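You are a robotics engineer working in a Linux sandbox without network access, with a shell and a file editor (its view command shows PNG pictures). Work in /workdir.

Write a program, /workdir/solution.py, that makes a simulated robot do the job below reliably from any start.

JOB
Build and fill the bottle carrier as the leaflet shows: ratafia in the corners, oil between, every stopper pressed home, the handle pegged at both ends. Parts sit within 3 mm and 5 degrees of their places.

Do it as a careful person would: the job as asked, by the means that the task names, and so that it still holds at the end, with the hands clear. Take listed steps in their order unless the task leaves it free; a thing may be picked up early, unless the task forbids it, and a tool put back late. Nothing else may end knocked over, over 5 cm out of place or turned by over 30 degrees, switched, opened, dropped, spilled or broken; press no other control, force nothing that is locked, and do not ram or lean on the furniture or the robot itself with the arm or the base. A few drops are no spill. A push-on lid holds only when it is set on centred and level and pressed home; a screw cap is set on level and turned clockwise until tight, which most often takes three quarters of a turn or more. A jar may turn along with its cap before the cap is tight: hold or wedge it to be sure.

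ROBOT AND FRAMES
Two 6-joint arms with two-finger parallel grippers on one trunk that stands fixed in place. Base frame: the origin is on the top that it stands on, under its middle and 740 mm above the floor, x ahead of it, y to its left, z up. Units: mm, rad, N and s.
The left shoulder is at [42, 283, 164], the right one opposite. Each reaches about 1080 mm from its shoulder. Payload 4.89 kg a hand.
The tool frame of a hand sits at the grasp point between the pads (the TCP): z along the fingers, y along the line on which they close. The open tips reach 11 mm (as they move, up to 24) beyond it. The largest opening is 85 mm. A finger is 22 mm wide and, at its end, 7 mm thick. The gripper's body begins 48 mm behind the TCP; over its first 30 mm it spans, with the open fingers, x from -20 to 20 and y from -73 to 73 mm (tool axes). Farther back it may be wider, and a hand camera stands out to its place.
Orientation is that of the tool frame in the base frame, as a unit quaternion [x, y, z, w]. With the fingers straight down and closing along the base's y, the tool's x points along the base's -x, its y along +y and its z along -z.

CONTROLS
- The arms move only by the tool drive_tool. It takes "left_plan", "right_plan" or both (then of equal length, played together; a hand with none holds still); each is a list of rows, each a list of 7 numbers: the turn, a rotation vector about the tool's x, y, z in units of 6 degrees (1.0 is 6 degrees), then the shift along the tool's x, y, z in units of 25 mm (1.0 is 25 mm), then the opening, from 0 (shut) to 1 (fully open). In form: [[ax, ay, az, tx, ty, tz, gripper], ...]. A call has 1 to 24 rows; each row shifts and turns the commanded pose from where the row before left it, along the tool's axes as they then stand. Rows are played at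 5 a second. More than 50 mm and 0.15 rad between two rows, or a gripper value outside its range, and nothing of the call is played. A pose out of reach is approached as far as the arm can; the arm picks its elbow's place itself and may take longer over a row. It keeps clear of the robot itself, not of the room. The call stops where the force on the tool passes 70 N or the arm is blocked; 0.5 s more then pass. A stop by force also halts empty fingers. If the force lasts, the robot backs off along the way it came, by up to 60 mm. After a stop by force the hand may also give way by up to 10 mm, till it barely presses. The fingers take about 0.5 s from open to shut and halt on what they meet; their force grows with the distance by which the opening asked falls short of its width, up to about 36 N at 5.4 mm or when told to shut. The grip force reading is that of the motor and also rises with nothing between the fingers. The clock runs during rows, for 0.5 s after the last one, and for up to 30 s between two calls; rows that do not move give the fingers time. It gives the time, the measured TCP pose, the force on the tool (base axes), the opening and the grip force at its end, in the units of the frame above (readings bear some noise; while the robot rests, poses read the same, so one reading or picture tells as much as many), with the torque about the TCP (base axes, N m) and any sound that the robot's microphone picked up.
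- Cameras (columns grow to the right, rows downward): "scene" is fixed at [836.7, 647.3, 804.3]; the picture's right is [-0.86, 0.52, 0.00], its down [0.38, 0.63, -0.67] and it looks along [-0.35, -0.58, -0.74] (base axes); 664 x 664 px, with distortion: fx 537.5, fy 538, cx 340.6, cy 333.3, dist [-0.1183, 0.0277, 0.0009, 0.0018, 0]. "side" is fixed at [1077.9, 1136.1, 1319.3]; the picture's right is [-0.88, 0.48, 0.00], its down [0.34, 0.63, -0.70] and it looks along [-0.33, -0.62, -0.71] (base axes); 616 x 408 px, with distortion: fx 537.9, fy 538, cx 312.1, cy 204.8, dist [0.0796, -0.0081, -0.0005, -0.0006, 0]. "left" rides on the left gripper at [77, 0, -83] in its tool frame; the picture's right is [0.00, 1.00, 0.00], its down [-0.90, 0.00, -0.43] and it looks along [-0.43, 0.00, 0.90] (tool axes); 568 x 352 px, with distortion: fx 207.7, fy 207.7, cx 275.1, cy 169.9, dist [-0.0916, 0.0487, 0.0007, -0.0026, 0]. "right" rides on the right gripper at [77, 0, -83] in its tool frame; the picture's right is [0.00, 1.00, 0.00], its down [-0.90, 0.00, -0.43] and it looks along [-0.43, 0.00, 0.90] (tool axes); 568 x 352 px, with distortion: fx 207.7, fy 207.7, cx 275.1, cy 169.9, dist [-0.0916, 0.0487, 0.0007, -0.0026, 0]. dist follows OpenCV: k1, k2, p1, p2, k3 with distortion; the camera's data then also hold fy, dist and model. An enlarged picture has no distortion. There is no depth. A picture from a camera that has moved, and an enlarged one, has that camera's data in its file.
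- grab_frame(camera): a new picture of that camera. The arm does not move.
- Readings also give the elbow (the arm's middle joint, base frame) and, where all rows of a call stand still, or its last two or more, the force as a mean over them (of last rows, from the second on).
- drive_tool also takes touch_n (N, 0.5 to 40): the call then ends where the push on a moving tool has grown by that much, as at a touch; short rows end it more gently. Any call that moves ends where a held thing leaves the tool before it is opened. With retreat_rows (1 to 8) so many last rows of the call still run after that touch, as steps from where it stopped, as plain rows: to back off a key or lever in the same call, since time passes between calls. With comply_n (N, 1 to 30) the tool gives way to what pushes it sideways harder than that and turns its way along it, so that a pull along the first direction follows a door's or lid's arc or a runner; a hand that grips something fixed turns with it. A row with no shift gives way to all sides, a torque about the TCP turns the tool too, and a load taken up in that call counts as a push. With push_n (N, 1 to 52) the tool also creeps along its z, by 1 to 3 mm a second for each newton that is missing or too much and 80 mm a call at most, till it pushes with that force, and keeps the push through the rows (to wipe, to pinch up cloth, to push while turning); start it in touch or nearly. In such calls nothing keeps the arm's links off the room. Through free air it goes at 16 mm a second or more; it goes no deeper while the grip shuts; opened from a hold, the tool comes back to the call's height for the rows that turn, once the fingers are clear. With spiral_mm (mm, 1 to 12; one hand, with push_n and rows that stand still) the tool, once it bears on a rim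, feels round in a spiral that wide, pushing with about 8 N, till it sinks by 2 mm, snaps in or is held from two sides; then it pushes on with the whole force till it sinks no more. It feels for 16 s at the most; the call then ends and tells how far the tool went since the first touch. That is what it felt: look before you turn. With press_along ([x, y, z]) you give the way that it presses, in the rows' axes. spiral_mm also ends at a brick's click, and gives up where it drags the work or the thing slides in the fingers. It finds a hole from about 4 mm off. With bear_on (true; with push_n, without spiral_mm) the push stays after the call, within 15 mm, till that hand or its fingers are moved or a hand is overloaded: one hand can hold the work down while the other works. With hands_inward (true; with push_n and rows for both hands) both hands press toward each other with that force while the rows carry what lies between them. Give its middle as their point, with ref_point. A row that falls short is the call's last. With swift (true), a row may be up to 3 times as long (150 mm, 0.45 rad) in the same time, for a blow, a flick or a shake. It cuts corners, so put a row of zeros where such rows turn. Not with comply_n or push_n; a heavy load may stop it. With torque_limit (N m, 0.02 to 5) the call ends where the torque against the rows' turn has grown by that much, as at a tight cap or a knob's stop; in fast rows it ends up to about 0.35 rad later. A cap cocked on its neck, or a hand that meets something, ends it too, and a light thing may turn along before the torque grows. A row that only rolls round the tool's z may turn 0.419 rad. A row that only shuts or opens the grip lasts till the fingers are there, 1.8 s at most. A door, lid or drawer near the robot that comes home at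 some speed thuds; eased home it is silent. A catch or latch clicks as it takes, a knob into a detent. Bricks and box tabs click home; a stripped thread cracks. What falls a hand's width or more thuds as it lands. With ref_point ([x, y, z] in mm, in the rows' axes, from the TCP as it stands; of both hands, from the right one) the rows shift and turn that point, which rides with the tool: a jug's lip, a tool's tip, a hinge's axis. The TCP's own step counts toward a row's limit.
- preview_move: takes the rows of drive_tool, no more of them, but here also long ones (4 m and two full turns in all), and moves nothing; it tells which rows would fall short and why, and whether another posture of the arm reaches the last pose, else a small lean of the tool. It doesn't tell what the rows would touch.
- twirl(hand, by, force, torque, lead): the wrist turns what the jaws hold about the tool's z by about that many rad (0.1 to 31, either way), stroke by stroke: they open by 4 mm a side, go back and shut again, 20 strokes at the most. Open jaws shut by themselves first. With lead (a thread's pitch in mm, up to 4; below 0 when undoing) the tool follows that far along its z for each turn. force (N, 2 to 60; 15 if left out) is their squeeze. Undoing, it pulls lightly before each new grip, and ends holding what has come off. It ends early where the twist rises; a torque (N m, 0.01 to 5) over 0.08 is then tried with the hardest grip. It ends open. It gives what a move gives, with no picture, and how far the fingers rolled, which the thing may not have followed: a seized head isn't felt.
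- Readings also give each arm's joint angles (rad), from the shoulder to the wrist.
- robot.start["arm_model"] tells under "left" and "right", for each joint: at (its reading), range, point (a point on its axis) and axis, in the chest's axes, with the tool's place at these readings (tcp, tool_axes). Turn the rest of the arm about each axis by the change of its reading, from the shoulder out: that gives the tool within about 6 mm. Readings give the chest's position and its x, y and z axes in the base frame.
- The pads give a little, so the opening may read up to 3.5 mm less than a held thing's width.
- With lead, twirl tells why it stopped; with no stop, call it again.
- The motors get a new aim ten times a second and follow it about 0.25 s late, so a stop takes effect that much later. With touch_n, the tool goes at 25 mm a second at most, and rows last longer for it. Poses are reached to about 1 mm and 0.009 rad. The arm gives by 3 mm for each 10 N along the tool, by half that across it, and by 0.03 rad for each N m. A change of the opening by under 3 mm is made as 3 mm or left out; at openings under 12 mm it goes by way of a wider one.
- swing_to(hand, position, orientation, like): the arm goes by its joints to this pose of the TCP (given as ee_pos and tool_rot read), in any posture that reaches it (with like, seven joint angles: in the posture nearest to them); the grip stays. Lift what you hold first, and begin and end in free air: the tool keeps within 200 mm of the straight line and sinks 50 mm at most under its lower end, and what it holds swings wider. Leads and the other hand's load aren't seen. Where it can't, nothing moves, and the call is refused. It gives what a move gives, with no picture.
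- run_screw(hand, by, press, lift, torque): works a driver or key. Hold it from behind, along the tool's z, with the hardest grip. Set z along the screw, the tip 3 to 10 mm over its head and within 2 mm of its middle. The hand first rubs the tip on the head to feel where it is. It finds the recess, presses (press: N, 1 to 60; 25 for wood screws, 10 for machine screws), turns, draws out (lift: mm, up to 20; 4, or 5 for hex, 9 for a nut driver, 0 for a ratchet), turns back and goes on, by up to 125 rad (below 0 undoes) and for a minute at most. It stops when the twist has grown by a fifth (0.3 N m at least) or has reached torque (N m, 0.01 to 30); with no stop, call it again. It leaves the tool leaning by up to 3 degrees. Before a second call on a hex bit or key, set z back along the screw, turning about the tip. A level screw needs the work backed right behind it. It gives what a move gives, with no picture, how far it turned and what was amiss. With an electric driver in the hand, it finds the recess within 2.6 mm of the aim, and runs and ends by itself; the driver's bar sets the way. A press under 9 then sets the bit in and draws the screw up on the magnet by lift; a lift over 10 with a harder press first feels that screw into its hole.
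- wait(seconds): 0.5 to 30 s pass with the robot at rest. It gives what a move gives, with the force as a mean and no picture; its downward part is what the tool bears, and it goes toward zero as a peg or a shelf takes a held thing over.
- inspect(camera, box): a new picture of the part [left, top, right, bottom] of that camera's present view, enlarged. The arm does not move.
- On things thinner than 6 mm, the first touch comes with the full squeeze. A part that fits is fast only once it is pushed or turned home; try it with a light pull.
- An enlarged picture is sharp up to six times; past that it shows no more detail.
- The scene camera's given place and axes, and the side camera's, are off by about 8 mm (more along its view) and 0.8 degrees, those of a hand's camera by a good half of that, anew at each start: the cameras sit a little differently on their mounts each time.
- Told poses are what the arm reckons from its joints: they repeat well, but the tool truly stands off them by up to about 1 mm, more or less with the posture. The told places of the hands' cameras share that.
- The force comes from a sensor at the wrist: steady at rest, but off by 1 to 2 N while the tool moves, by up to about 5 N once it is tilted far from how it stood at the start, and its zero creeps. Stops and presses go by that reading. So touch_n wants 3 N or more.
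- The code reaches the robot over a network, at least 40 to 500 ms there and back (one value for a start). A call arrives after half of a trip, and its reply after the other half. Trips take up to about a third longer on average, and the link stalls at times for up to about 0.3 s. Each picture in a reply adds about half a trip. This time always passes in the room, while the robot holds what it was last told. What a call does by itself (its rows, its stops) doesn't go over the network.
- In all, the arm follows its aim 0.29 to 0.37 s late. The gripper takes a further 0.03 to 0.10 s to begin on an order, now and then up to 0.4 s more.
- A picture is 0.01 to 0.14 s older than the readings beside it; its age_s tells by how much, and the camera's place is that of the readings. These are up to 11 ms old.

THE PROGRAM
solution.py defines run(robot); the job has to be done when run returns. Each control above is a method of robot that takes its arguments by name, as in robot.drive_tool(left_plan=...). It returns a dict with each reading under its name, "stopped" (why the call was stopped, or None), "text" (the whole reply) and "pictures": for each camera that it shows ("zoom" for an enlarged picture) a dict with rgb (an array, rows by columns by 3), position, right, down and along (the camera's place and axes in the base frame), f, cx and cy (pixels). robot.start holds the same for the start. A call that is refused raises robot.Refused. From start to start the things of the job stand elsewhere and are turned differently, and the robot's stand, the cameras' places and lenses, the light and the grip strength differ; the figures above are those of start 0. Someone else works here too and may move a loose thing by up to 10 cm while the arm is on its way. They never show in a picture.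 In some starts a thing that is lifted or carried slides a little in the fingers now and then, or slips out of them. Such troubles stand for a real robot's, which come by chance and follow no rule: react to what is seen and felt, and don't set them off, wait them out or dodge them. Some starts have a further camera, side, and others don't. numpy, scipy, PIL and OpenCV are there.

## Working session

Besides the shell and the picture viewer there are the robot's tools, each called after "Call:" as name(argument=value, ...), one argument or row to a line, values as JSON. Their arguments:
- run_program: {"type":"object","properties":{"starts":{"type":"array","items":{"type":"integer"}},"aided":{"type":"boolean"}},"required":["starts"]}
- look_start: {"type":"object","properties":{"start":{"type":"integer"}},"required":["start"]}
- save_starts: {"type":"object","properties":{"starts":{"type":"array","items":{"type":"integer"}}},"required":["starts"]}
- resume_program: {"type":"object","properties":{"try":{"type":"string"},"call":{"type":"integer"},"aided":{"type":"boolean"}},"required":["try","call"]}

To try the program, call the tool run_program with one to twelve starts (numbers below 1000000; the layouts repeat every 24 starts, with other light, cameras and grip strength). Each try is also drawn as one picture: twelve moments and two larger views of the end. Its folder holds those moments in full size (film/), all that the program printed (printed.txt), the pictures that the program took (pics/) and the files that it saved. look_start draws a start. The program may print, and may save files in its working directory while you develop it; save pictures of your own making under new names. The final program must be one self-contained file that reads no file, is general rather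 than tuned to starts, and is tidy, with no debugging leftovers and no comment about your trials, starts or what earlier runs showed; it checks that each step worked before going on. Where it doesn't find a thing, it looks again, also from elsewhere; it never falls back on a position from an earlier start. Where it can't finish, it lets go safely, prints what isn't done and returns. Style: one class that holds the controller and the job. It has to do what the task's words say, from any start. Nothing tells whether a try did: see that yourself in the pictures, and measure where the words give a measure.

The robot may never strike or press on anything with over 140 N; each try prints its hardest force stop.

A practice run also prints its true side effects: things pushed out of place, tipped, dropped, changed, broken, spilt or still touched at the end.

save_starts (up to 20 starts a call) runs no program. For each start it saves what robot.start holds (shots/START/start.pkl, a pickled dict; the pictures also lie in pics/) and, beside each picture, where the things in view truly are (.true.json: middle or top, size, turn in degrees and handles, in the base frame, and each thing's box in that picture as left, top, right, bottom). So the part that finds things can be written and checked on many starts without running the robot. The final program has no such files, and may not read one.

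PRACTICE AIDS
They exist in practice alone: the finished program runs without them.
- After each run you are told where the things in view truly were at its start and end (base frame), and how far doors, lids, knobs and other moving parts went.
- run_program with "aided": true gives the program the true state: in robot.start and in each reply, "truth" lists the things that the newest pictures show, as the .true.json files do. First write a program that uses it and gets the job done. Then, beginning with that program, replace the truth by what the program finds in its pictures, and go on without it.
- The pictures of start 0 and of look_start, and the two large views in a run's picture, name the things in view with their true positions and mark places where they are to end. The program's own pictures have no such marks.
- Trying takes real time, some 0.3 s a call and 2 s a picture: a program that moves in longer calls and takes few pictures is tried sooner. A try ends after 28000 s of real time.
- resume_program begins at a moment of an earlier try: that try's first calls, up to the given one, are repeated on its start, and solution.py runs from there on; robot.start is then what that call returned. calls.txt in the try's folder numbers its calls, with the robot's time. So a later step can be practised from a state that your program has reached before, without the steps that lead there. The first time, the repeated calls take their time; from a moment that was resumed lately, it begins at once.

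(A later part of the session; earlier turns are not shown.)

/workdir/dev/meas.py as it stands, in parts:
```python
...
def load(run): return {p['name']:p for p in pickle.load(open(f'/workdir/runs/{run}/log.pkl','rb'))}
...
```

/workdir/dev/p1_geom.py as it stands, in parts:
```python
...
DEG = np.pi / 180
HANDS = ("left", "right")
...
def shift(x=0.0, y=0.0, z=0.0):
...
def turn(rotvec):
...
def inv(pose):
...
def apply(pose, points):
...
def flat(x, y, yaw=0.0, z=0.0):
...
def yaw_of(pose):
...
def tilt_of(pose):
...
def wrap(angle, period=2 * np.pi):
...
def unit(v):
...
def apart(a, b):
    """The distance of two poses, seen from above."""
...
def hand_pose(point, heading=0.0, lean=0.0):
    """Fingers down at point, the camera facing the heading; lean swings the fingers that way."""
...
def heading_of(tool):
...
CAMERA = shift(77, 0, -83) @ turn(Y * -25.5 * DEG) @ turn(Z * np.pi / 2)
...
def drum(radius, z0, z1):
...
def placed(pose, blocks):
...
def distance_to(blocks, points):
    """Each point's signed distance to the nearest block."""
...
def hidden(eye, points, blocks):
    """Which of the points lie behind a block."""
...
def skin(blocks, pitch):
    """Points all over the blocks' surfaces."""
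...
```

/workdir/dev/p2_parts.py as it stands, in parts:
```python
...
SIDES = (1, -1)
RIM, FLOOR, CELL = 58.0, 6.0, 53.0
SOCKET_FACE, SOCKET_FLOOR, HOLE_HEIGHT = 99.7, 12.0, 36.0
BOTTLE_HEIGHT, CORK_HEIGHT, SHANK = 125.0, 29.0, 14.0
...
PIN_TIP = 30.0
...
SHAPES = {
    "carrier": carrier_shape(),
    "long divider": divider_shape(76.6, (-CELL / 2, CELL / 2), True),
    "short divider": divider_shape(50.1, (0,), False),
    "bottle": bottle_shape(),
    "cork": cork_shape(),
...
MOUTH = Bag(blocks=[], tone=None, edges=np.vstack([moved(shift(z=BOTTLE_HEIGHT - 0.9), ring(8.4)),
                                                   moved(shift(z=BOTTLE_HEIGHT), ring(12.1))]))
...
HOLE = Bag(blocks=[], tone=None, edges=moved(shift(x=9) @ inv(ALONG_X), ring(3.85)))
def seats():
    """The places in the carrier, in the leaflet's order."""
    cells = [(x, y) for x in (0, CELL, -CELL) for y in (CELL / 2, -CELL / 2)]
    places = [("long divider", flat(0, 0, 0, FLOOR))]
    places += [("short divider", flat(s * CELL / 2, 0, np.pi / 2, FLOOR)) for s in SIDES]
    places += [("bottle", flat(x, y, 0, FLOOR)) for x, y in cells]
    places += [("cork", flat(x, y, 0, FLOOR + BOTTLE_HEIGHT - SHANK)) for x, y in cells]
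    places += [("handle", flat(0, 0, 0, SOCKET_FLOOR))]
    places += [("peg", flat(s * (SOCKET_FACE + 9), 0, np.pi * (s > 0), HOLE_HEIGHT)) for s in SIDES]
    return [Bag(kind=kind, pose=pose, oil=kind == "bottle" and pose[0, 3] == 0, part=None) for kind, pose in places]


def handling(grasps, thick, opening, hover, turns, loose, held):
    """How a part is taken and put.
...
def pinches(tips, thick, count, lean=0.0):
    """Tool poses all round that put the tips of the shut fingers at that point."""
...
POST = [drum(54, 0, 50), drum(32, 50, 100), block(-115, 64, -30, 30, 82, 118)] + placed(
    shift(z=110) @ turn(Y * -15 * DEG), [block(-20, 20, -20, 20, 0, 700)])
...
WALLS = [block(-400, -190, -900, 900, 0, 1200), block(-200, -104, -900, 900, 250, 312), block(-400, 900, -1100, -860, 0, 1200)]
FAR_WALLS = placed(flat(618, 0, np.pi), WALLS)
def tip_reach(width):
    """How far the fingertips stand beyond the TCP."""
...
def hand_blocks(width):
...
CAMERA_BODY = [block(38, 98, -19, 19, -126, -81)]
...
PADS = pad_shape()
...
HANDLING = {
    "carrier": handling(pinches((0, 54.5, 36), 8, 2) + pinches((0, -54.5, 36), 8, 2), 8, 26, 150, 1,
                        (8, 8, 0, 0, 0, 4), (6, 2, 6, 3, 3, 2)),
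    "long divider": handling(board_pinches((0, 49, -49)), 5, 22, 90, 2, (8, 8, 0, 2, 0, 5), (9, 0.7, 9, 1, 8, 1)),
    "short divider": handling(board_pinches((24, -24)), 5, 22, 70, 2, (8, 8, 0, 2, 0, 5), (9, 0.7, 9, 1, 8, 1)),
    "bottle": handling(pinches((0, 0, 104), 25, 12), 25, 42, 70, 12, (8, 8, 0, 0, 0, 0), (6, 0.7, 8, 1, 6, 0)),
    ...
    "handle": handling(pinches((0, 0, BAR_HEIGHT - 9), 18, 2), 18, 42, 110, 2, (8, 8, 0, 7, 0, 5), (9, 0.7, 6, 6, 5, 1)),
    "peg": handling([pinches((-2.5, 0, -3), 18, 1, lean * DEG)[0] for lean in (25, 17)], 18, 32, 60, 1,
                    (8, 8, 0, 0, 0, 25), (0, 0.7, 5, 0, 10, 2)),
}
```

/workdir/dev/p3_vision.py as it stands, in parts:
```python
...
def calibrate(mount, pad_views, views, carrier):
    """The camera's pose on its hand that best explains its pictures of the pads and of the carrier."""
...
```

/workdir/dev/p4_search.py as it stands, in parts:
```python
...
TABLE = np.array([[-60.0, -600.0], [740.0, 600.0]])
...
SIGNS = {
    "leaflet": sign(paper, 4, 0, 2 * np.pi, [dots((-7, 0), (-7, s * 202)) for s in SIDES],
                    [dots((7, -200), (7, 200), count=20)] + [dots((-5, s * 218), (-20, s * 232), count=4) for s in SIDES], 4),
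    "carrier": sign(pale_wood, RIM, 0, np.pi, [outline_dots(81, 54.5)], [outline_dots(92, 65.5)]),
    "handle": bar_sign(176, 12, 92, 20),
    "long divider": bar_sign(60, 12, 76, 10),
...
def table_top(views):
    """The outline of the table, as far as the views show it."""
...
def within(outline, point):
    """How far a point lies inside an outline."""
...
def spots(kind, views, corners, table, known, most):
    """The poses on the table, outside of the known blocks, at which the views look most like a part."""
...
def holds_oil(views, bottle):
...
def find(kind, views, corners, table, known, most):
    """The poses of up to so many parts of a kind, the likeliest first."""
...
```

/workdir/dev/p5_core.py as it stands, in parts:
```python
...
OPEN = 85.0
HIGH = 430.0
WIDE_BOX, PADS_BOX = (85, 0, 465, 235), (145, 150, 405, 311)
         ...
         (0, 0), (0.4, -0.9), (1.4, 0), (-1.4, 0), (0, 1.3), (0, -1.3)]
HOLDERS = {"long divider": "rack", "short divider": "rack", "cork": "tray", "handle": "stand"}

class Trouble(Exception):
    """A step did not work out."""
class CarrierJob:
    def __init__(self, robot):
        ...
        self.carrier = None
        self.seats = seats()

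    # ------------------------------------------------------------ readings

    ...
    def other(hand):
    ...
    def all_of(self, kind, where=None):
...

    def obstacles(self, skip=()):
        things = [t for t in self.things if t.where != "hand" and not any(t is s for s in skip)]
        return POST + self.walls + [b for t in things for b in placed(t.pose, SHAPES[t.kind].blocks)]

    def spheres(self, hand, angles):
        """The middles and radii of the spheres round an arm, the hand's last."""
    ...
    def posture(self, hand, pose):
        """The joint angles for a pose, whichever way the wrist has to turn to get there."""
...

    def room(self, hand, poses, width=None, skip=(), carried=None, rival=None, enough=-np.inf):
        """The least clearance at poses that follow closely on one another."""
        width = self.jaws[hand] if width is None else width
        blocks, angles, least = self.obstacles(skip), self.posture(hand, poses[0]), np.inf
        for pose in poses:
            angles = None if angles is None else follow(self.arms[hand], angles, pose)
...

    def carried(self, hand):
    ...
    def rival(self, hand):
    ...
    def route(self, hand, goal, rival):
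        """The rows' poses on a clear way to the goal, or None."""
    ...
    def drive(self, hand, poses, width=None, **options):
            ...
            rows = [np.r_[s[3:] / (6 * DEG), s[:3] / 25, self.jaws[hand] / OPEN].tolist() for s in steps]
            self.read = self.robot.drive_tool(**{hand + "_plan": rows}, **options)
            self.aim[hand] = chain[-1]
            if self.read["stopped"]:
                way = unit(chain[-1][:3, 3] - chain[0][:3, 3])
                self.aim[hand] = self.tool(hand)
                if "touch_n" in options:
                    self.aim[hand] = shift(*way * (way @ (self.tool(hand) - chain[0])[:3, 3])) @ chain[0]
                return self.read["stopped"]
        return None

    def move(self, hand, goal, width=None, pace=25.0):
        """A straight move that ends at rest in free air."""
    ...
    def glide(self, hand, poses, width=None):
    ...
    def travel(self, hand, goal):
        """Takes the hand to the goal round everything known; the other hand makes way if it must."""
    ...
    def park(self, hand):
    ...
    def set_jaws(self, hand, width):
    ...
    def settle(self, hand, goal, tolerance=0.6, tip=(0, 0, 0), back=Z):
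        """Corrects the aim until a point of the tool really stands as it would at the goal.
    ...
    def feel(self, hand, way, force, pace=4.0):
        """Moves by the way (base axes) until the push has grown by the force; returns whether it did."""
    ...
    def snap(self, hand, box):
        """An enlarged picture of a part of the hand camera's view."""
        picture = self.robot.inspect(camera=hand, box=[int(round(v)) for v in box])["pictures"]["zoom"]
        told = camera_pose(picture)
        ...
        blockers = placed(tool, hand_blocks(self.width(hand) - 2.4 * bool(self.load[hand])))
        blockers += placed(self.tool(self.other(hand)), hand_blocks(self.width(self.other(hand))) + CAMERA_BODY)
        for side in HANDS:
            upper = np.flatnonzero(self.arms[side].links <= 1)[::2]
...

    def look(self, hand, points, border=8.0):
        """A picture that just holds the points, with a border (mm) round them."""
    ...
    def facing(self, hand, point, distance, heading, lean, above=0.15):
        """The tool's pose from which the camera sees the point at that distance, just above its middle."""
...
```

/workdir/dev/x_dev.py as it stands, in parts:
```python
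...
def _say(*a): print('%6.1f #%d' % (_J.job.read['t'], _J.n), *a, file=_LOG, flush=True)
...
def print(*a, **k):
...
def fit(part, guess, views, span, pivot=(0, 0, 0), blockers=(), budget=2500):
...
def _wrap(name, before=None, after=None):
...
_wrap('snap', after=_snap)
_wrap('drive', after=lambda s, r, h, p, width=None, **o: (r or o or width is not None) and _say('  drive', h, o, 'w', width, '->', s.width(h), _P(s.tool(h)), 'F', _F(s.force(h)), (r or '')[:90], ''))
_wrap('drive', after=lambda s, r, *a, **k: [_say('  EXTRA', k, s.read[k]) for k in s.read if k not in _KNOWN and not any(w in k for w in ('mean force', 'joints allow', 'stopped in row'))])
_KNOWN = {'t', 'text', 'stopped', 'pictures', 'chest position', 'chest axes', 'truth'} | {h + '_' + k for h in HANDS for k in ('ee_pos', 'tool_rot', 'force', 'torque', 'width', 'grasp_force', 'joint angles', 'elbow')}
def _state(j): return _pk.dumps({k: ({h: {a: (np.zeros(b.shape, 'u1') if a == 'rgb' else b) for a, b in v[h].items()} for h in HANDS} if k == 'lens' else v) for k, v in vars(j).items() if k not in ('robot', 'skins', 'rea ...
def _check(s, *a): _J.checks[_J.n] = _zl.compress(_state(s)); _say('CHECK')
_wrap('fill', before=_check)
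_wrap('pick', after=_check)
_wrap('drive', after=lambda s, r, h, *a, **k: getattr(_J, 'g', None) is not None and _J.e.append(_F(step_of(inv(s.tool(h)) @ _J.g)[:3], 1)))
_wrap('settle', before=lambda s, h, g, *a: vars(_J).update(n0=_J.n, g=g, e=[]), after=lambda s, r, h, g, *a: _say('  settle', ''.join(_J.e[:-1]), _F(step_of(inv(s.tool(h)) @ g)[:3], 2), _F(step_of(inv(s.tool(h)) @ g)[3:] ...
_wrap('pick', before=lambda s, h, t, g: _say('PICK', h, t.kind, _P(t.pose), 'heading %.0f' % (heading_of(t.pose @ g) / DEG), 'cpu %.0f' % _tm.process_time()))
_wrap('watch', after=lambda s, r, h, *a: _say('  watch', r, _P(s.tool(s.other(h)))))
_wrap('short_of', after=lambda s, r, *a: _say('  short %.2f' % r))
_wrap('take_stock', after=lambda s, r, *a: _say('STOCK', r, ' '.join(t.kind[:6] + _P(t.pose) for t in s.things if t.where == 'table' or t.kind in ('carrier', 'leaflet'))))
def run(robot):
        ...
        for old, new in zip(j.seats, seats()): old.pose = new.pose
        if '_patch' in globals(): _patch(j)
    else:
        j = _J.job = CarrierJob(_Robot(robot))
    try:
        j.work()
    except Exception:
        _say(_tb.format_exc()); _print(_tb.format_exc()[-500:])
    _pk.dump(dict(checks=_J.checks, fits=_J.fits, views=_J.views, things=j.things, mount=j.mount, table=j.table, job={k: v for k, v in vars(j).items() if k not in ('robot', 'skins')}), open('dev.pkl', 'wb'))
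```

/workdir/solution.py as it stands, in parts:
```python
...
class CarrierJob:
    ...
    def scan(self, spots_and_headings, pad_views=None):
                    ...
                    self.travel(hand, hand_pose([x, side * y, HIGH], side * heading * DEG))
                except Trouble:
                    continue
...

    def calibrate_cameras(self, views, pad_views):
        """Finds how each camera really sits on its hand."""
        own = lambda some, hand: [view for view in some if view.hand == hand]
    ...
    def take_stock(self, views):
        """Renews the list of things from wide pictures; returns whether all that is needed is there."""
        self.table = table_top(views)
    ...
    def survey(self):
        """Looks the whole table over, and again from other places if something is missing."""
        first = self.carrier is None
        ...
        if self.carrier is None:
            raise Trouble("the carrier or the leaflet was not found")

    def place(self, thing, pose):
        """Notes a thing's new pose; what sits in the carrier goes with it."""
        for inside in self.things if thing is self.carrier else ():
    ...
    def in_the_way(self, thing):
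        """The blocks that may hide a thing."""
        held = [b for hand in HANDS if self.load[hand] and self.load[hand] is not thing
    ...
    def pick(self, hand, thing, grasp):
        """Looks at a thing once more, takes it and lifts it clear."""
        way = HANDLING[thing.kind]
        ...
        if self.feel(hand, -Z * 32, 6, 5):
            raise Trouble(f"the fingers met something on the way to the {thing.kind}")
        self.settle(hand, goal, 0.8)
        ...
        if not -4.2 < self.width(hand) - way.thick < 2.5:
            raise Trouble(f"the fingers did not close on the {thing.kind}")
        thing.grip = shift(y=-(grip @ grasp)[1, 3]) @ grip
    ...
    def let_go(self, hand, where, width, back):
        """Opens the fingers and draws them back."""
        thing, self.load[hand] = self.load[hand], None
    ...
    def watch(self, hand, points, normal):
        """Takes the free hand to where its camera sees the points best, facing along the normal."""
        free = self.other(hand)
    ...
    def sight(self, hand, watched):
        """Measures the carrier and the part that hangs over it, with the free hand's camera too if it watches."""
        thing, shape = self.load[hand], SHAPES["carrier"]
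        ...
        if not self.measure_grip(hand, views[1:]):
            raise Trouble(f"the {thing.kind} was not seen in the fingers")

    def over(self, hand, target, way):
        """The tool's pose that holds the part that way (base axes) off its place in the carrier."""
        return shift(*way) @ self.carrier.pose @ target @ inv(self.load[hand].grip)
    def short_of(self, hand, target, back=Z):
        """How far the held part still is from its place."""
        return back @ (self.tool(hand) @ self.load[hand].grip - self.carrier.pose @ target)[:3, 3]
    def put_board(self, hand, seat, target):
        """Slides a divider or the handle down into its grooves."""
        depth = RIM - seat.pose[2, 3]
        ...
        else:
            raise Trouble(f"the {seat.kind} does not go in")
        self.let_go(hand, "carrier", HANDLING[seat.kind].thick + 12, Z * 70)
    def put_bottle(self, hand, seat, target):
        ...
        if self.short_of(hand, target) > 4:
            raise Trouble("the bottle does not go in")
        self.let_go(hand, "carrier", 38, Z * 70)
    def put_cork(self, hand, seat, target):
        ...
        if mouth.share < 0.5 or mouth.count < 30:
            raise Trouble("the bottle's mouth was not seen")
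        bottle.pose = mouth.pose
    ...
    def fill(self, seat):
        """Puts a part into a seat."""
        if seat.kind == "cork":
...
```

```bash
cd /workdir; python3 - <<'E'
p='dev/p2_parts.py'; s=open(p).read()
s=s.replace('''handling([pinches((-2.5, 0, -3), 18, 1, lean * DEG)[0] for lean in (25, 17)], 18, 32, 60, 1,
                    (8, 8, 0, 0, 0, 25), (0, 0.7, 5, 0, 10, 2)),
}''','''handling(pinches((-4, 0, -3), 18, 1, 24 * DEG), 18, 32, 60, 1, (8, 8, 0, 0, 0, 25), (0, 0.7, 5, 0, 10, 2)),
}
# Grasps that serve to move a peg, though not to put it in, and the shut fingers on its head.
PEG_PINCHES = [pose for lean in (0, 20, -20) for pose in pinches((0, 0, -3), 18, 2, lean * DEG)]
PEG_PRESS = pinches((-19, 0, -2), 0, 1, 24 * DEG)[0]''')
open(p,'w').write(s)

p='dev/p5_core.py'; s=open(p).read()
s=s.replace('''    def obstacles(self, skip=()):
        things = [t for t in self.things if t.where != "hand" and not any(t is s for s in skip)]
        return POST + self.walls + [b for t in things for b in placed(t.pose, SHAPES[t.kind].blocks)]
''','''    def blocks_of(self, *kinds):
        return [b for t in self.things if t.kind in kinds for b in placed(t.pose, SHAPES[t.kind].blocks)]

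    def obstacles(self, skip=()):
        things = [t for t in self.things if t.where != "hand" and not any(t is s for s in skip)]
        return POST + self.walls + [b for t in things for b in placed(t.pose, SHAPES[t.kind].blocks)]
''')
s=s.replace('''    def room(self, hand, poses, width=None, skip=(), carried=None, rival=None, enough=-np.inf):
        """The least clearance at poses that follow closely on one another."""
        width = self.jaws[hand] if width is None else width
        blocks, angles, least = self.obstacles(skip), self.posture(hand, poses[0]), np.inf
''','''    def room(self, hand, poses, width, blocks, carried=None, rival=None, enough=-np.inf):
        """The least clearance at poses that follow closely on one another."""
        angles, least = self.posture(hand, poses[0]), np.inf
''')
s=s.replace('''            self.read = self.robot.drive_tool(**{hand + "_plan": rows}, **options)
            self.aim[hand] = chain[-1]
            if self.read["stopped"]:
                way = unit(chain[-1][:3, 3] - chain[0][:3, 3])
                self.aim[hand] = self.tool(hand)
                if "touch_n" in options:
                    self.aim[hand] = shift(*way * (way @ (self.tool(hand) - chain[0])[:3, 3])) @ chain[0]
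                return self.read["stopped"]
        return None
''','''            self.read = self.call("drive_tool", **{hand + "_plan": rows}, **options)
            stopped = self.read["stopped"]
            self.aim[hand] = self.tool(hand) if stopped else chain[-1]
            if stopped and "row's line" in stopped:
                way = unit(chain[-1][:3, 3] - chain[0][:3, 3])
                self.aim[hand] = shift(*way * (way @ (self.tool(hand) - chain[0])[:3, 3])) @ chain[0]
            self.check_loads()
            if stopped:
                return stopped
        return None

    def call(self, control, **arguments):
        try:
            return getattr(self.robot, control)(**arguments)
        except self.robot.Refused as refusal:
            raise Trouble(f"{control} was refused: {refusal}") from None

    def check_loads(self):
        """Notices a part that has left the fingers."""
        for hand, thing in self.load.items():
            if thing and self.width(hand) < HANDLING[thing.kind].thick / 2:
                thing.where, self.load[hand] = "fixed" if thing is self.carrier else "lost", None
                self.things = [t for t in self.things if t.where != "lost"]
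                raise Trouble(f"the {thing.kind} slipped out of the fingers")
''')
s=s.replace('''self.robot.inspect(camera=hand, box=''','''self.call("inspect", camera=hand, box=''')
s=s.replace('''        blockers += placed(self.tool(self.other(hand)), hand_blocks(self.width(self.other(hand))) + CAMERA_BODY)
''','''        blockers += placed(self.tool(self.other(hand)), hand_blocks(self.width(self.other(hand))) + CAMERA_BODY)
''')
s=s.replace("        self.seats = seats()\n","        self.seats = seats()\n        self.pegged = False\n")
open(p,'w').write(s)
E
cat > dev/p6_job.py <<'E'
    # ------------------------------------------------------------ finding the things

    def scan(self, spots_and_headings, pad_views=None):
        """Wide pictures from high above the table, by each empty hand in turn on its own side."""
        views = []
        for hand, side in zip(HANDS, SIDES):
            if self.load[hand]:
                continue
            self.park(self.other(hand))
            for x, y, heading in spots_and_headings:
                poses = self.route(hand, hand_pose([x, side * y, HIGH], side * heading * DEG), self.rival(hand))
                if poses:
                    self.glide(hand, poses, OPEN)
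                    views.append(self.snap(hand, WIDE_BOX))
                    if pad_views is not None and y > 200:
                        pad_views.append(self.snap(hand, PADS_BOX))
            self.park(hand)
        return views

    def calibrate_cameras(self, views, pad_views):
        """Finds how each camera really sits on its hand."""
        own = lambda some, hand: [view for view in some if view.hand == hand]
        for view in pad_views:
            view.blockers = []
        for hand in HANDS:
            for view in own(pad_views, hand):
                view.pose = CAMERA
            self.mount[hand] = inv(fit(PADS, np.eye(4), own(pad_views, hand), [13, 13, 13, 0, 0, 0]).pose) @ CAMERA
        for view in views + pad_views:
            view.pose = view.tool @ self.mount[view.hand]
        for carrier, _ in spots("carrier", views, TABLE, table_top(views), POST, 2):
            mounts = {hand: calibrate(self.mount[hand], own(pad_views, hand), own(views, hand), carrier) for hand in HANDS}
            if all(mount is not None for mount in mounts.values()):
                self.mount = mounts
                return True
        return False

    def take_stock(self, views):
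        """Renews the list of things from wide pictures; returns whether all that is needed is there."""
        self.table = table_top(views) if self.table is None else self.table
        bases = [b for arm in self.arms.values() for b in placed(flat(*arm.points[0][:2]), [drum(85, 0, 100)])]
        for kind in ("leaflet", "carrier"):
            for pose in find(kind, views, TABLE, self.table, POST + bases, 1):
                if not self.all_of(kind):
                    self.things.append(Bag(kind=kind, pose=pose, where="fixed"))
                for thing in self.all_of(kind, "fixed"):
                    change = yaw_of(pose) - yaw_of(thing.pose)
                    self.place(thing, pose @ turn(Z * (wrap(change, SIGNS[kind].period) - change)))
            for view in views:
                view.blockers += self.blocks_of("leaflet")
        if not self.all_of("leaflet") or not self.all_of("carrier"):
            return False
        self.carrier = self.all_of("carrier")[0]
        self.walls = WALLS if abs(yaw_of(self.all_of("leaflet")[0].pose)) < np.pi / 2 else FAR_WALLS
        old = [t for t in self.things if t.where == "table"]
        self.things = [t for t in self.things if t.where != "table"]
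        complete = True
        for kind in ("handle", "long divider", "short divider", "cork", "bottle", "peg"):
            needed = sum(seat.kind == kind for seat in self.seats) - len(self.all_of(kind))
            known = self.obstacles(skip=self.all_of(HOLDERS.get(kind))) + bases
            poses = find(kind, views, TABLE, self.table, known, needed) if needed else []
            for pose in poses:
                self.things.append(Bag(kind=kind, pose=pose, where="table", oil=kind == "bottle" and holds_oil(views, pose)))
            for pose in poses if kind in HOLDERS else ():
                if all(apart(pose, holder.pose) > 10 for holder in self.all_of(HOLDERS[kind])):
                    self.things.append(Bag(kind=HOLDERS[kind], pose=flat(*pose[:2, 3], yaw_of(pose)), where="fixed"))
            unseen = [t for t in old if t.kind == kind and all(apart(t.pose, pose) > 15 for pose in poses)]
            self.things += unseen[:needed - len(poses)]
            complete &= len(self.all_of(kind)) == sum(seat.kind == kind for seat in self.seats)
        return complete

    def survey(self):
        """Looks the whole table over, and again from other places if something is missing."""
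        first = self.carrier is None
        pad_views = [] if first else None
        views = self.scan([(440, 280, h) for h in (120, 0, -120)] + [(440, 130, h) for h in (-179, -60, 60)], pad_views)
        calibrated = not first or self.calibrate_cameras(views, pad_views)
        if calibrated and self.take_stock(views):
            return
        x = 330 if self.carrier is None else np.clip(self.carrier.pose[0, 3] + 70, 270, 540)
        views += self.scan([(x, 110, h) for h in (90, -30, -150)] + [(x, 260, h) for h in (-170, -50, 70)])
        if calibrated or self.calibrate_cameras(views, pad_views):
            self.take_stock(views)
        if self.carrier is None:
            raise Trouble("the carrier or the leaflet was not found")

    def place(self, thing, pose):
        """Notes a thing's new pose; what sits in the carrier goes with it."""
        for inside in self.things if thing is self.carrier else ():
            if inside.where == "carrier":
                inside.pose = pose @ inv(thing.pose) @ inside.pose
        thing.pose = pose

    def in_the_way(self, thing):
        """The blocks that may hide a thing."""
        held = [b for hand in HANDS if self.load[hand] and self.load[hand] is not thing
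                for b in placed(self.tool(hand) @ self.load[hand].grip, SHAPES[self.load[hand].kind].blocks)]
        return self.obstacles(skip=[thing]) + held

    def measure(self, hand, thing, span=None, view=None):
        """Fits a thing to a close picture; it must be about where it was expected."""
        part = SHAPES[thing.kind]
        view = view or self.look(hand, apply(thing.pose, part.skin), 12)
        span = HANDLING[thing.kind].loose if span is None else span
        result = fit(part, thing.pose, [view], span, blockers=self.in_the_way(thing))
        if result.share < 0.5 or result.count < 20:
            self.things = [t for t in self.things if t is not thing or t.where != "table"]
            raise Trouble(f"the {thing.kind} is not where it should be")
        self.place(thing, result.pose)

    def measure_grip(self, hand, views):
        """Fits the held part to pictures."""
        thing, tool = self.load[hand], self.tool(hand)
        part, span = SHAPES[thing.kind], HANDLING[thing.kind].held
        pinch = apply(inv(thing.grip), [0, 0, tip_reach(self.width(hand)) - 10])
        across = apply(inv(thing.grip), Y) - apply(inv(thing.grip), 0 * Y)
        if not span[5]:
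            thing.grip = thing.grip @ turn(Z * np.arctan2(-across[0], across[1]))
        result = fit(part, tool @ thing.grip, views, span, pivot=pinch, blockers=self.obstacles())
        if result.share < 0.45 or result.count < 20:
            raise Trouble(f"the {thing.kind} was not seen in the fingers")
        thing.grip = inv(tool) @ result.pose

    # ------------------------------------------------------------ taking

    def ease_of(self, hand, pose, width, skip, way, carried=None):
        """How good a pose is, with the straight way from it: ample room first, then a natural posture."""
        poses = [shift(*way * t) @ pose for t in (1, 0.6, 0.3, 0)]
        room = self.room(hand, poses, width, self.obstacles(skip), carried, enough=1.0)
        if room <= 1.0:
            return -np.inf
        base, wrist = abs(self.posture(hand, pose)[[0, -1]])
        return 10 * min(room, 14) ** 0.5 - 1.5 * wrist - 6 * base - 40 * max(wrist - 2.75, 0) - 10 * tilt_of(pose)

    def best_grasp(self, hand, thing, pose, grasps=None):
        """The ease of the best grasp on a thing at that pose, and the grasp."""
        way = HANDLING[thing.kind]
        options = [(self.ease_of(hand, pose @ grasp, way.opening, [thing], Z * way.hover) - 0.1 * k * (way.thick < 6), k, grasp)
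                   for k, grasp in enumerate(grasps or way.grasps)]
        return max(options)[::2]

    def best_target(self, hand, grip, seat):
        """The ease of the best way round in which the hand puts a part into its seat, and that place."""
        way, pose = HANDLING[seat.kind], self.carrier.pose @ seat.pose
        back = -36 * pose[:3, 0] if seat.kind == "peg" else 60 * Z
        skip = [self.bottle_under(seat)] if seat.kind == "cork" else []
        options = [(self.ease_of(hand, pose @ spin @ inv(grip), way.thick + 8, skip, back), k, seat.pose @ spin)
                   for k, spin in enumerate(way.turns)]
        return max(options)[::2]

    def bottle_under(self, seat):
        return next(s.part for s in self.seats if s.kind == "bottle" and apart(s.pose, seat.pose) < 1)

    def suiting(self, seat):
        return [thing for thing in self.all_of(seat.kind, "table") if thing.oil == seat.oil]

    def choose(self, seat):
        """The hand, the part and the grasp that serve a seat best, or None."""
        options = []
        for thing in self.suiting(seat):
            for hand in HANDS:
                ease, grasp = self.best_grasp(hand, thing, thing.pose)
                if ease > -np.inf:
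                    options.append((ease + self.best_target(hand, inv(grasp), seat)[0], len(options), hand, thing, grasp))
        return max(options)[2:] if options and max(options)[0] > -np.inf else None

    def pick(self, hand, thing, grasp):
        """Looks at a thing once more, takes it and lifts it clear."""
        way = HANDLING[thing.kind]
        if self.jaws[hand] != way.opening:
            self.set_jaws(hand, way.opening)
        self.travel(hand, shift(z=way.hover) @ thing.pose @ grasp)
        self.measure(hand, thing)
        goal = thing.pose @ grasp
        self.move(hand, shift(z=32) @ goal)
        self.settle(hand, shift(z=32) @ goal, 0.8)
        if self.feel(hand, -Z * 32, 6, 5):
            raise Trouble(f"the fingers met something on the way to the {thing.kind}")
        self.settle(hand, goal, 0.8)
        grip = inv(self.tool(hand)) @ thing.pose
        self.set_jaws(hand, 0)
        if not -4.2 < self.width(hand) - way.thick < 2.5:
            self.set_jaws(hand, way.opening)
            raise Trouble(f"the fingers did not close on the {thing.kind}")
        thing.grip = shift(y=-(grip @ grasp)[1, 3]) @ grip
        thing.where, self.load[hand] = "hand", thing
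        self.move(hand, shift(z=35) @ self.aim[hand], pace=12)

    def let_go(self, hand, where, width, back):
        """Opens the fingers and draws them back."""
        thing, self.load[hand] = self.load[hand], None
        thing.where = where
        self.place(thing, self.tool(hand) @ thing.grip)
        self.set_jaws(hand, width)
        self.move(hand, shift(*back) @ self.aim[hand], pace=15)

    # ------------------------------------------------------------ making room

    def free_places(self, thing, yaws, margin):
        """Poses on the bare table, the nearest to the thing's own first."""
        blocks, points = self.obstacles([thing]), SHAPES[thing.kind].skin
        points = points[::len(points) // 400 + 1]
        arm = np.linalg.norm(points[:, :2], axis=1).max()
        steps = [(x, y, yaw) for x in range(-260, 261, 20) for y in range(-260, 261, 20) for yaw in yaws]
        for x, y, yaw in sorted(steps, key=lambda step: np.hypot(*step[:2]) + arm * abs(step[2])):
            pose = flat(thing.pose[0, 3] + x, thing.pose[1, 3] + y, yaw_of(thing.pose) + yaw, -points[:, 2].min())
            near = [b for b in blocks if apart(b[0], pose) < arm + margin + np.linalg.norm(b[1])]
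            if within(self.table, pose[:2, 3]) > arm + 10 and distance_to(near + POST, apply(pose, points)).min() > margin:
                yield pose

    def set_down(self, hand, pose):
        """Puts what the hand holds on the table."""
        thing = self.load[hand]
        way = HANDLING[thing.kind]
        self.travel(hand, shift(z=35) @ pose @ inv(thing.grip))
        self.move(hand, shift(z=8) @ pose @ inv(thing.grip), pace=12)
        self.feel(hand, -Z * 14, 4, 2)
        self.let_go(hand, "fixed" if thing is self.carrier else "table", way.opening, Z * way.hover)
        self.place(thing, flat(*thing.pose[:2, 3], yaw_of(thing.pose), pose[2, 3]))
        self.measure(hand, thing)

    def relocate(self, thing, grasps, places):
        """Moves a thing to the first of the places that a hand can take it to; returns whether there was one."""
        holds = [(self.best_grasp(hand, thing, thing.pose, [grasp])[0], k, hand, grasp)
                 for k, grasp in enumerate(grasps) for hand in HANDS]
        holds = sorted((hold for hold in holds if hold[0] > -np.inf), reverse=True)
        for pose in places if holds else ():
            for _, _, hand, grasp in holds:
                if self.best_grasp(hand, thing, pose, [grasp])[0] > -np.inf:
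                    self.pick(hand, thing, grasp)
                    self.set_down(hand, pose)
                    return True
        return False

    def peg_hands(self, carrier, margin=10):
        """For each hand the peg's seat that it can work at while the other is at the other, or None."""
        tall, low = POST + self.walls + self.blocks_of("leaflet"), POST + self.blocks_of("rack", "tray", "stand")
        grasp = HANDLING["peg"].grasps[0]

        def is_free(hand, place):
            way = [place @ shift(-back, 0, up) @ grasp for back, up in ((0, 0), (36, 0), (45, 60), (60, 150))]
            return (self.room(hand, way, 30, tall, enough=margin) > margin and abs(self.posture(hand, way[0])[-1]) < 2.9
                    and self.room(hand, way[:2], 30, low, apply(inv(grasp), SHAPES["peg"].skin)) > 2)

        for ends in (self.seats[-2:], self.seats[:-3:-1]):
            if all(is_free(hand, carrier @ seat.pose) for hand, seat in zip(HANDS, ends)):
                left, right = (carrier @ seat.pose @ PEG_PRESS for seat in ends)
                if self.room("left", [left], 0, tall, rival=self.spheres("right", self.posture("right", right))) > margin:
                    return dict(zip(HANDS, ends))
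        return None

    def make_room(self):
        """Moves the empty carrier if the hands could not get at its two ends."""
        if not self.peg_hands(self.carrier.pose):
            places = self.free_places(self.carrier, np.arange(-90, 91, 15) * DEG, 12)
            if not self.relocate(self.carrier, HANDLING["carrier"].grasps, (p for p in places if self.peg_hands(p, 20))):
                raise Trouble("there is no room to work at the carrier's ends")

    def bring_to_hand(self, seat):
        """Moves a part that no hand can take as it lies, or a bottle that stands in its way."""
        hands = [hand for hand in HANDS for grasp in HANDLING[seat.kind].grasps[:1] if self.best_target(hand, inv(grasp), seat)[0] > -np.inf]
        for thing in self.suiting(seat):
            if thing.kind == "peg":
                places = self.free_places(thing, np.arange(-180, 180, 30) * DEG, 25)
                handy = (p for p in places if any(self.best_grasp(hand, thing, p)[0] > 15 for hand in hands))
                if hands and self.relocate(thing, PEG_PINCHES, handy):
                    return
        for thing in self.suiting(seat):
            for bottle in sorted(self.all_of("bottle", "table"), key=lambda b: apart(b.pose, thing.pose)):
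                away = (p for p in self.free_places(bottle, [0], 40) if apart(p, thing.pose) > 170)
                if 0 < apart(bottle.pose, thing.pose) < 150 and self.relocate(bottle, HANDLING["bottle"].grasps, away):
                    return
        raise Trouble(f"no {seat.kind} was found within reach")

    # ------------------------------------------------------------ putting

    def watch(self, hand, points, normal):
        """Takes the free hand to where its camera sees the points best, facing along the normal."""
        free, everything = self.other(hand), self.obstacles()
        blocks = self.obstacles(skip=[self.carrier]) + placed(self.tool(hand), hand_blocks(self.width(hand)) + CAMERA_BODY)
        options = []
        for heading in np.arange(-180, 180, 20) * DEG:
            for lean, distance in ((30 * DEG, 340), (15 * DEG, 340), (30 * DEG, 450)):
                pose = self.facing(free, points.mean(axis=0), distance, heading, lean)
                if self.room(free, [pose], OPEN, everything, rival=self.rival(free)) > 20:
                    seen = 1 - hidden((pose @ self.mount[free])[:3, 3], points, blocks).mean()
                    square = min(abs(np.cos(heading) * normal[0] + np.sin(heading) * normal[1]), 0.8)
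                    effort = abs(self.posture(free, pose) - self.angles(free)).sum()
                    options.append((3 * seen + 2 * square + lean - distance / 500 - 0.06 * effort, len(options), pose))
        for _, _, pose in sorted(options, reverse=True)[:6]:
            poses = self.route(free, pose, self.rival(free))
            if poses:
                self.glide(free, poses)
                if self.jaws[free] != OPEN:
                    self.set_jaws(free, OPEN)
                return True
        return False

    def sight(self, hand, watched):
        """Measures the carrier and the part that hangs over it, with the free hand's camera too if it watches."""
        shape, held = SHAPES["carrier"], apply(self.tool(hand), self.carried(hand))
        self.measure(hand, self.carrier)
        views = [self.look(hand, held, 12)]
        if watched:
            view = self.look(self.other(hand), np.vstack([apply(self.carrier.pose, shape.skin), held[held[:, 2] < 150]]), 8)
            span = [3, 3, 2, 0.2 * DEG, 0.2 * DEG, 0.5 * DEG]
            seen = fit(shape, self.carrier.pose, [view], span, (0, 0, RIM), self.in_the_way(self.carrier))
            if seen.share > 0.4 and seen.count > 60:
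                view.pose = self.carrier.pose @ inv(seen.pose) @ view.pose
                views.append(view)
        self.measure_grip(hand, views)

    def over(self, hand, target, way):
        """The tool's pose that holds the part that way (base axes) off its place in the carrier."""
        return shift(*way) @ self.carrier.pose @ target @ inv(self.load[hand].grip)

    def short_of(self, hand, target, back=Z):
        """How far the held part still is from its place."""
        return back @ (self.tool(hand) @ self.load[hand].grip - self.carrier.pose @ target)[:3, 3]

    def slide_in(self, hand, target, back, depth, slack, offsets, tip=(0, 0, 0)):
        """Moves the held part into its place against the direction back; returns whether it got there.

        Where its tip meets the rim, it draws back and tries the next offset.
        """
        across = unit(np.cross(back, (self.carrier.pose @ target)[:3, 1]))
        for first, second in offsets:
            goal = self.over(hand, target, back * (depth + 3) + across * first + np.cross(back, across) * second)
            self.move(hand, goal, pace=8)
            self.settle(hand, goal, 0.4, apply(self.load[hand].grip, tip), back)
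            if not self.feel(hand, -back * 8, 4, 1.5) or self.short_of(hand, target, back) < depth - 3:
                self.feel(hand, -back * (self.short_of(hand, target, back) + 3), 6, min(4, depth / 8))
            short = self.short_of(hand, target, back)
            if short < slack:
                return True
            self.move(hand, shift(*back * (depth + 7 - short)) @ self.aim[hand], pace=10)
        return False

    def put_board(self, hand, seat, target):
        """Slides a divider or the handle down into its grooves."""
        depth = RIM - seat.pose[2, 3]
        self.travel(hand, self.over(hand, target, Z * (depth + 22)))
        ends = SHAPES[seat.kind].skin[SHAPES[seat.kind].skin[:, 2] < 40]
        place = self.carrier.pose @ target
        watched = self.watch(hand, apply(shift(z=depth + 10) @ place, ends), place[:3, 1])
        self.sight(hand, watched)
        for offsets in OFFSETS:
            self.move(hand, self.over(hand, target, Z * (depth + 7)))
            self.sight(hand, watched)
            if self.slide_in(hand, target, Z, depth, 2, offsets):
                return self.let_go(hand, "carrier", HANDLING[seat.kind].thick + 12, Z * 70)
        raise Trouble(f"the {seat.kind} does not go in")

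    def put_bottle(self, hand, seat, target):
        for offsets in OFFSETS:
            self.travel(hand, self.over(hand, target, Z * (BOTTLE_HEIGHT + 18)))
            self.sight(hand, False)
            self.move(hand, self.over(hand, target, Z * (BOTTLE_HEIGHT + 8)))
            self.move(hand, self.over(hand, target, Z * (RIM + 6)), pace=15)
            if self.slide_in(hand, target, Z, RIM - FLOOR, 4, 2 * offsets[1:]):
                return self.let_go(hand, "carrier", 38, Z * 70)
        raise Trouble("the bottle does not go in")

    def put_cork(self, hand, seat, target):
        """Sets a cork into its bottle's mouth."""
        bottle = self.bottle_under(seat)
        on_bottle = lambda: inv(self.carrier.pose) @ flat(*bottle.pose[:2, 3], yaw_of(self.carrier.pose @ target), seat.pose[2, 3])
        for offsets in OFFSETS:
            self.travel(hand, self.over(hand, on_bottle(), Z * (SHANK + 36)))
            view = self.look(hand, np.vstack([apply(self.tool(hand), self.carried(hand)), bottle.pose[:3, 3] + Z * 95]), 14)
            self.measure_grip(hand, [view])
            mouth = fit(MOUTH, flat(*bottle.pose[:2, 3], 0, FLOOR), [view], [5, 5, 0, 0, 0, 0], blockers=self.in_the_way(bottle))
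            if mouth.share < 0.5 or mouth.count < 30:
                raise Trouble("the bottle's mouth was not seen")
            bottle.pose = mouth.pose
            if self.slide_in(hand, on_bottle(), Z, SHANK, 5, 1.5 * offsets):
                return self.let_go(hand, "carrier", 36, Z * 24)
        raise Trouble("the cork does not go in")

    def press_cork(self, seat):
        """Presses a cork home with shut fingers and feels how high it stands then."""
        cork, top = seat.part, seat.pose[2, 3] + CORK_HEIGHT
        hand = min(HANDS, key=lambda h: np.linalg.norm((self.tool(h) - cork.pose)[:3, 3]))
        if self.jaws[hand]:
            self.set_jaws(hand, 0)
        above = hand_pose([*cork.pose[:2, 3], top + tip_reach(0) + 9], heading_of(self.aim[hand]))
        self.travel(hand, above)
        for force in (34, 40):
            self.feel(hand, -Z * 12, 4, 1.5)
            self.feel(hand, -Z * 22, force, 2)
            height = self.tool(hand)[2, 3] - tip_reach(0)
            seat.pressed = abs(height - top) < (2.5 if self.read.get("heard") or force == 40 else 0.4)
            self.move(hand, shift(z=35 if seat.pressed else 0) @ above, pace=12)
            if seat.pressed:
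                cork.pose = flat(*cork.pose[:2, 3], 0, seat.pose[2, 3])
                return
        raise Trouble("a cork does not go home")

    def put_peg(self, hand, seat, target):
        """Pushes a peg through its socket and the handle's leg, as far as it goes lightly."""
        outward = lambda: -(self.carrier.pose @ target)[:3, 0]
        self.travel(hand, self.over(hand, target, outward() * 60 + Z * 150))
        self.measure(hand, self.carrier)
        for offsets in OFFSETS:
            self.travel(hand, self.over(hand, target, outward() * 36))
            place = self.carrier.pose @ target
            view = self.look(hand, np.vstack([apply(self.tool(hand), self.carried(hand)), apply(place, X * 9)]), 10)
            self.measure_grip(hand, [view])
            hole = fit(HOLE, place, [view], [2, 3, 0, 0, 0, 0], blockers=self.in_the_way(self.carrier)[-2:])
            if hole.share < 0.5:
                raise Trouble("the peg's hole was not seen")
            self.place(self.carrier, hole.pose @ inv(target))
            if self.slide_in(hand, target, outward(), PIN_TIP - 9, 6, 1.5 * offsets, X * PIN_TIP):
                return self.let_go(hand, "carrier", 30, outward() * 25 + Z * 10)
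        raise Trouble("the peg does not go in")

    def press_pegs(self):
        """Presses both pegs home at once, a hand at each, so that the carrier cannot slide away."""
        ends = self.peg_hands(self.carrier.pose, 4)
        if not ends:
            raise Trouble("the hands cannot get at both pegs")
        inward = {hand: (self.carrier.pose @ seat.pose)[:3, 0] for hand, seat in ends.items()}
        for hand, seat in ends.items():
            self.set_jaws(hand, 0)
            self.travel(hand, self.carrier.pose @ seat.pose @ shift(-16) @ PEG_PRESS)
        for hand in HANDS:
            self.feel(hand, inward[hand] * 22, 3.5, 1.5)
        for hand in HANDS:
            print('gap', np.linalg.norm(apply(self.tool("left") @ inv(PEG_PRESS), 0 * X) - apply(self.tool("right") @ inv(PEG_PRESS), 0 * X)))
            self.feel(hand, inward[hand] * 24, 34, 2)
        heads = {hand: self.tool(hand) @ inv(PEG_PRESS) for hand in HANDS}
        print('gap', apart(*heads.values()))
        for hand in HANDS:
            self.move(hand, shift(*-inward[hand] * 15) @ self.aim[hand], pace=8)
        self.pegged = abs(apart(*heads.values()) - 2 * (SOCKET_FACE + 9)) < 3
        if not self.pegged:
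            raise Trouble("the pegs do not go home")

    # ------------------------------------------------------------ the job

    def fill(self, seat):
        """Puts a part into a seat."""
        while not any(self.load.values()):
            choice = self.choose(seat)
            self.pick(*choice) if choice else self.bring_to_hand(seat)
        hand = next(hand for hand in HANDS if self.load[hand])
        thing = self.load[hand]
        put = {"bottle": self.put_bottle, "cork": self.put_cork, "peg": self.put_peg}.get(seat.kind, self.put_board)
        put(hand, seat, self.best_target(hand, thing.grip, seat)[1])
        seat.part = thing

    def lift_hands(self):
        """Takes both hands straight up, clear of everything on the table."""
        for hand in HANDS:
            hanging = 0 if self.load[hand] is None else self.carried(hand)[:, 2].max()
            rise = max(290, 200 + hanging) - self.aim[hand][2, 3]
            if rise > 0:
                self.move(hand, shift(z=rise) @ self.aim[hand])

    def build(self):
        """Does what is still to do, in the leaflet's order."""
        if not any(seat.part for seat in self.seats) and not any(self.load.values()):
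            self.make_room()
        for seat in self.seats:
            if seat.part is None:
                self.fill(seat)
            if seat.kind == "cork" and not seat.pressed:
                self.press_cork(seat)
        if not self.pegged:
            self.press_pegs()

    def work(self):
        for _ in range(TRIES):
            try:
                self.lift_hands()
                self.survey()
                self.build()
                break
            except Trouble as trouble:
                print("Trouble:", trouble)
        self.lift_hands()
        for hand in HANDS:
            self.park(hand)


def run(robot):
    CarrierJob(robot).work()
E
python3 - <<'E'
p='/workdir/dev/p5_core.py'; s=open(p).read()
a=s.index("PECKS = "); b=s.index("HOLDERS = {")
s=s[:a]+'''TRIES = 4
# Where a part's tip tries to enter, in rounds with a new look before each.
OFFSETS = np.array([[(0, 0), (0, 0), (0.5, 0), (-0.5, 0), (0, 0.5)], [(0, 0), (0, -0.5), (0.9, 0.4), (-0.9, -0.4), (-0.4, 0.9)],
                    [(0.4, -0.9), (1.4, 0), (-1.4, 0), (0, 1.3), (0, -1.3)]])
'''+s[b:]
open(p,'w').write(s)
p='/workdir/dev/p2_parts.py'; s=open(p).read()
s=s.replace('''    return [Bag(kind=kind, pose=pose, oil=kind == "bottle" and pose[0, 3] == 0, part=None) for kind, pose in places]''','''    return [Bag(kind=kind, pose=pose, oil=kind == "bottle" and pose[0, 3] == 0, part=None, pressed=False)
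            for kind, pose in places]''')
open(p,'w').write(s)
p='/workdir/dev/x_dev.py'; s=open(p).read()
s=s.replace("        if '_patch' in globals(): _patch(j)\n","        if '_patch' in globals(): _patch(j)\n        _skip = {'lift_hands', 'survey'}\n        for name in list(_skip):\n            setattr(j, name, lambda name=name: delattr(j, name))\n")
s=s.replace("if k not in ('robot', 'skins', 'read')})","if k not in ('robot', 'skins', 'read', 'lift_hands', 'survey')})").replace("if k not in ('robot', 'skins')})","if k not in ('robot', 'skins', 'lift_hands', 'survey')})")
s=s.replace("_wrap('fill', before=_check)","_wrap('fill', before=_check)\n_wrap('make_room', before=_check)\n_wrap('press_pegs', before=_check)\n_wrap('lift_hands', before=_check)")
s=s.replace("_wrap('short_of', after=lambda s, r, *a: _say('  short %.2f' % r))","_wrap('slide_in', after=lambda s, r, h, t, b, *a: _say('  slide_in', r, 'short %.2f' % s.short_of(h, t, b)))")
s=s.replace("(r or '')[:90]","(r or '').replace('the force on the tool changed by as much as was asked; the commanded pose now lies on the row', 'TOUCH')[:(34 if r and 'as much as' in r else 200)]")
open(p,'w').write(s)
E
cat > /tmp/x_p.py <<'E'
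def _patch(j):
    j.pegged = False
    for s in j.seats: s.pressed = True
E
python3 dev/res.py 018 445 /tmp/x_p.py
```

```text
1677 solution.py
```

Call:
resume_program(
  try="018_start3",
  call=445,
)

```text
start 3: the program ran to its end; ended at 1214 s after 79 calls; force stops 0; side effects: bc peg1 is still touched; picture: runs/021_start3/film.png
truly, at the start (base frame, mm): wooden bottle carrier middle [438.0, 37.0, 29.0], turned 93.0 degrees; long divider middle [365.0, -185.0, 37.0], turned 83.0 degrees; short divider middle [454.0, -196.0, 37.0], turned 83.0 degrees; short divider middle [410.0, -190.0, 37.0], turned 83.0 degrees; small ratafia bottle middle [584.0, -93.0, 63.0], turned -86.0 degrees; small oil bottle middle [519.0, -201.0, 63.0], turned 101.0 degrees; small ratafia bottle middle [532.0, -291.0, 63.0], turned 94.0 degrees; small ratafia bottle middle [498.0, 220.0, 63.0], turned 105.0 degrees; small oil bottle middle [480.0, 348.0, 63.0], turned 89.0 degrees; small ratafia bottle middle [611.0, 246.0, 63.0], turned 83.0 degrees; carrier handle middle [464.0, 475.0, 100.0], turned 178.0 degrees; handle peg middle [615.0, 45.0, 9.0], turned -90.0 degrees; handle peg middle [559.0, 111.0, 9.0], turned -84.0 degrees; cork stopper middle [368.0, 191.0, 21.0], turned 75.0 degrees; cork stopper middle [381.0, 237.0, 21.0], turned 75.0 degrees; cork stopper middle [393.0, 284.0, 21.0], turned 75.0 degrees
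truly, at the end (base frame, mm): wooden bottle carrier middle [437.0, 37.0, 29.0], turned 92.0 degrees; long divider middle [437.0, 37.0, 31.0], turned 92.0 degrees; short divider middle [437.0, 10.0, 31.0], turned 2.0 degrees; short divider middle [435.0, 63.0, 31.0], turned -178.0 degrees; small ratafia bottle middle [466.0, -17.0, 69.0], turned -143.0 degrees; small oil bottle middle [464.0, 39.0, 69.0], turned 133.0 degrees; small ratafia bottle middle [414.0, -17.0, 69.0], turned 157.0 degrees; small ratafia bottle middle [462.0, 91.0, 69.0], turned 108.0 degrees; small oil bottle middle [412.0, 34.0, 69.0], turned 61.0 degrees; small ratafia bottle middle [410.0, 88.0, 69.0], turned 25.0 degrees; carrier handle middle [437.0, 36.0, 100.0], turned 92.0 degrees; handle peg middle [433.0, 136.0, 35.0], turned 92.0 degrees; handle peg middle [455.0, 280.0, 403.0], turned -180.0 degrees; cork stopper middle [414.0, -17.0, 132.0], turned 70.0 degrees; cork stopper middle [462.0, 91.0, 132.0], turned -59.0 degrees; cork stopper middle [412.0, 34.0, 132.0], turned 141.0 degrees
Trouble: no clear way for the left hand
Trouble: no clear way for the left hand
Trouble: no clear way for the left hand
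Trouble: no clear way for the left hand
```

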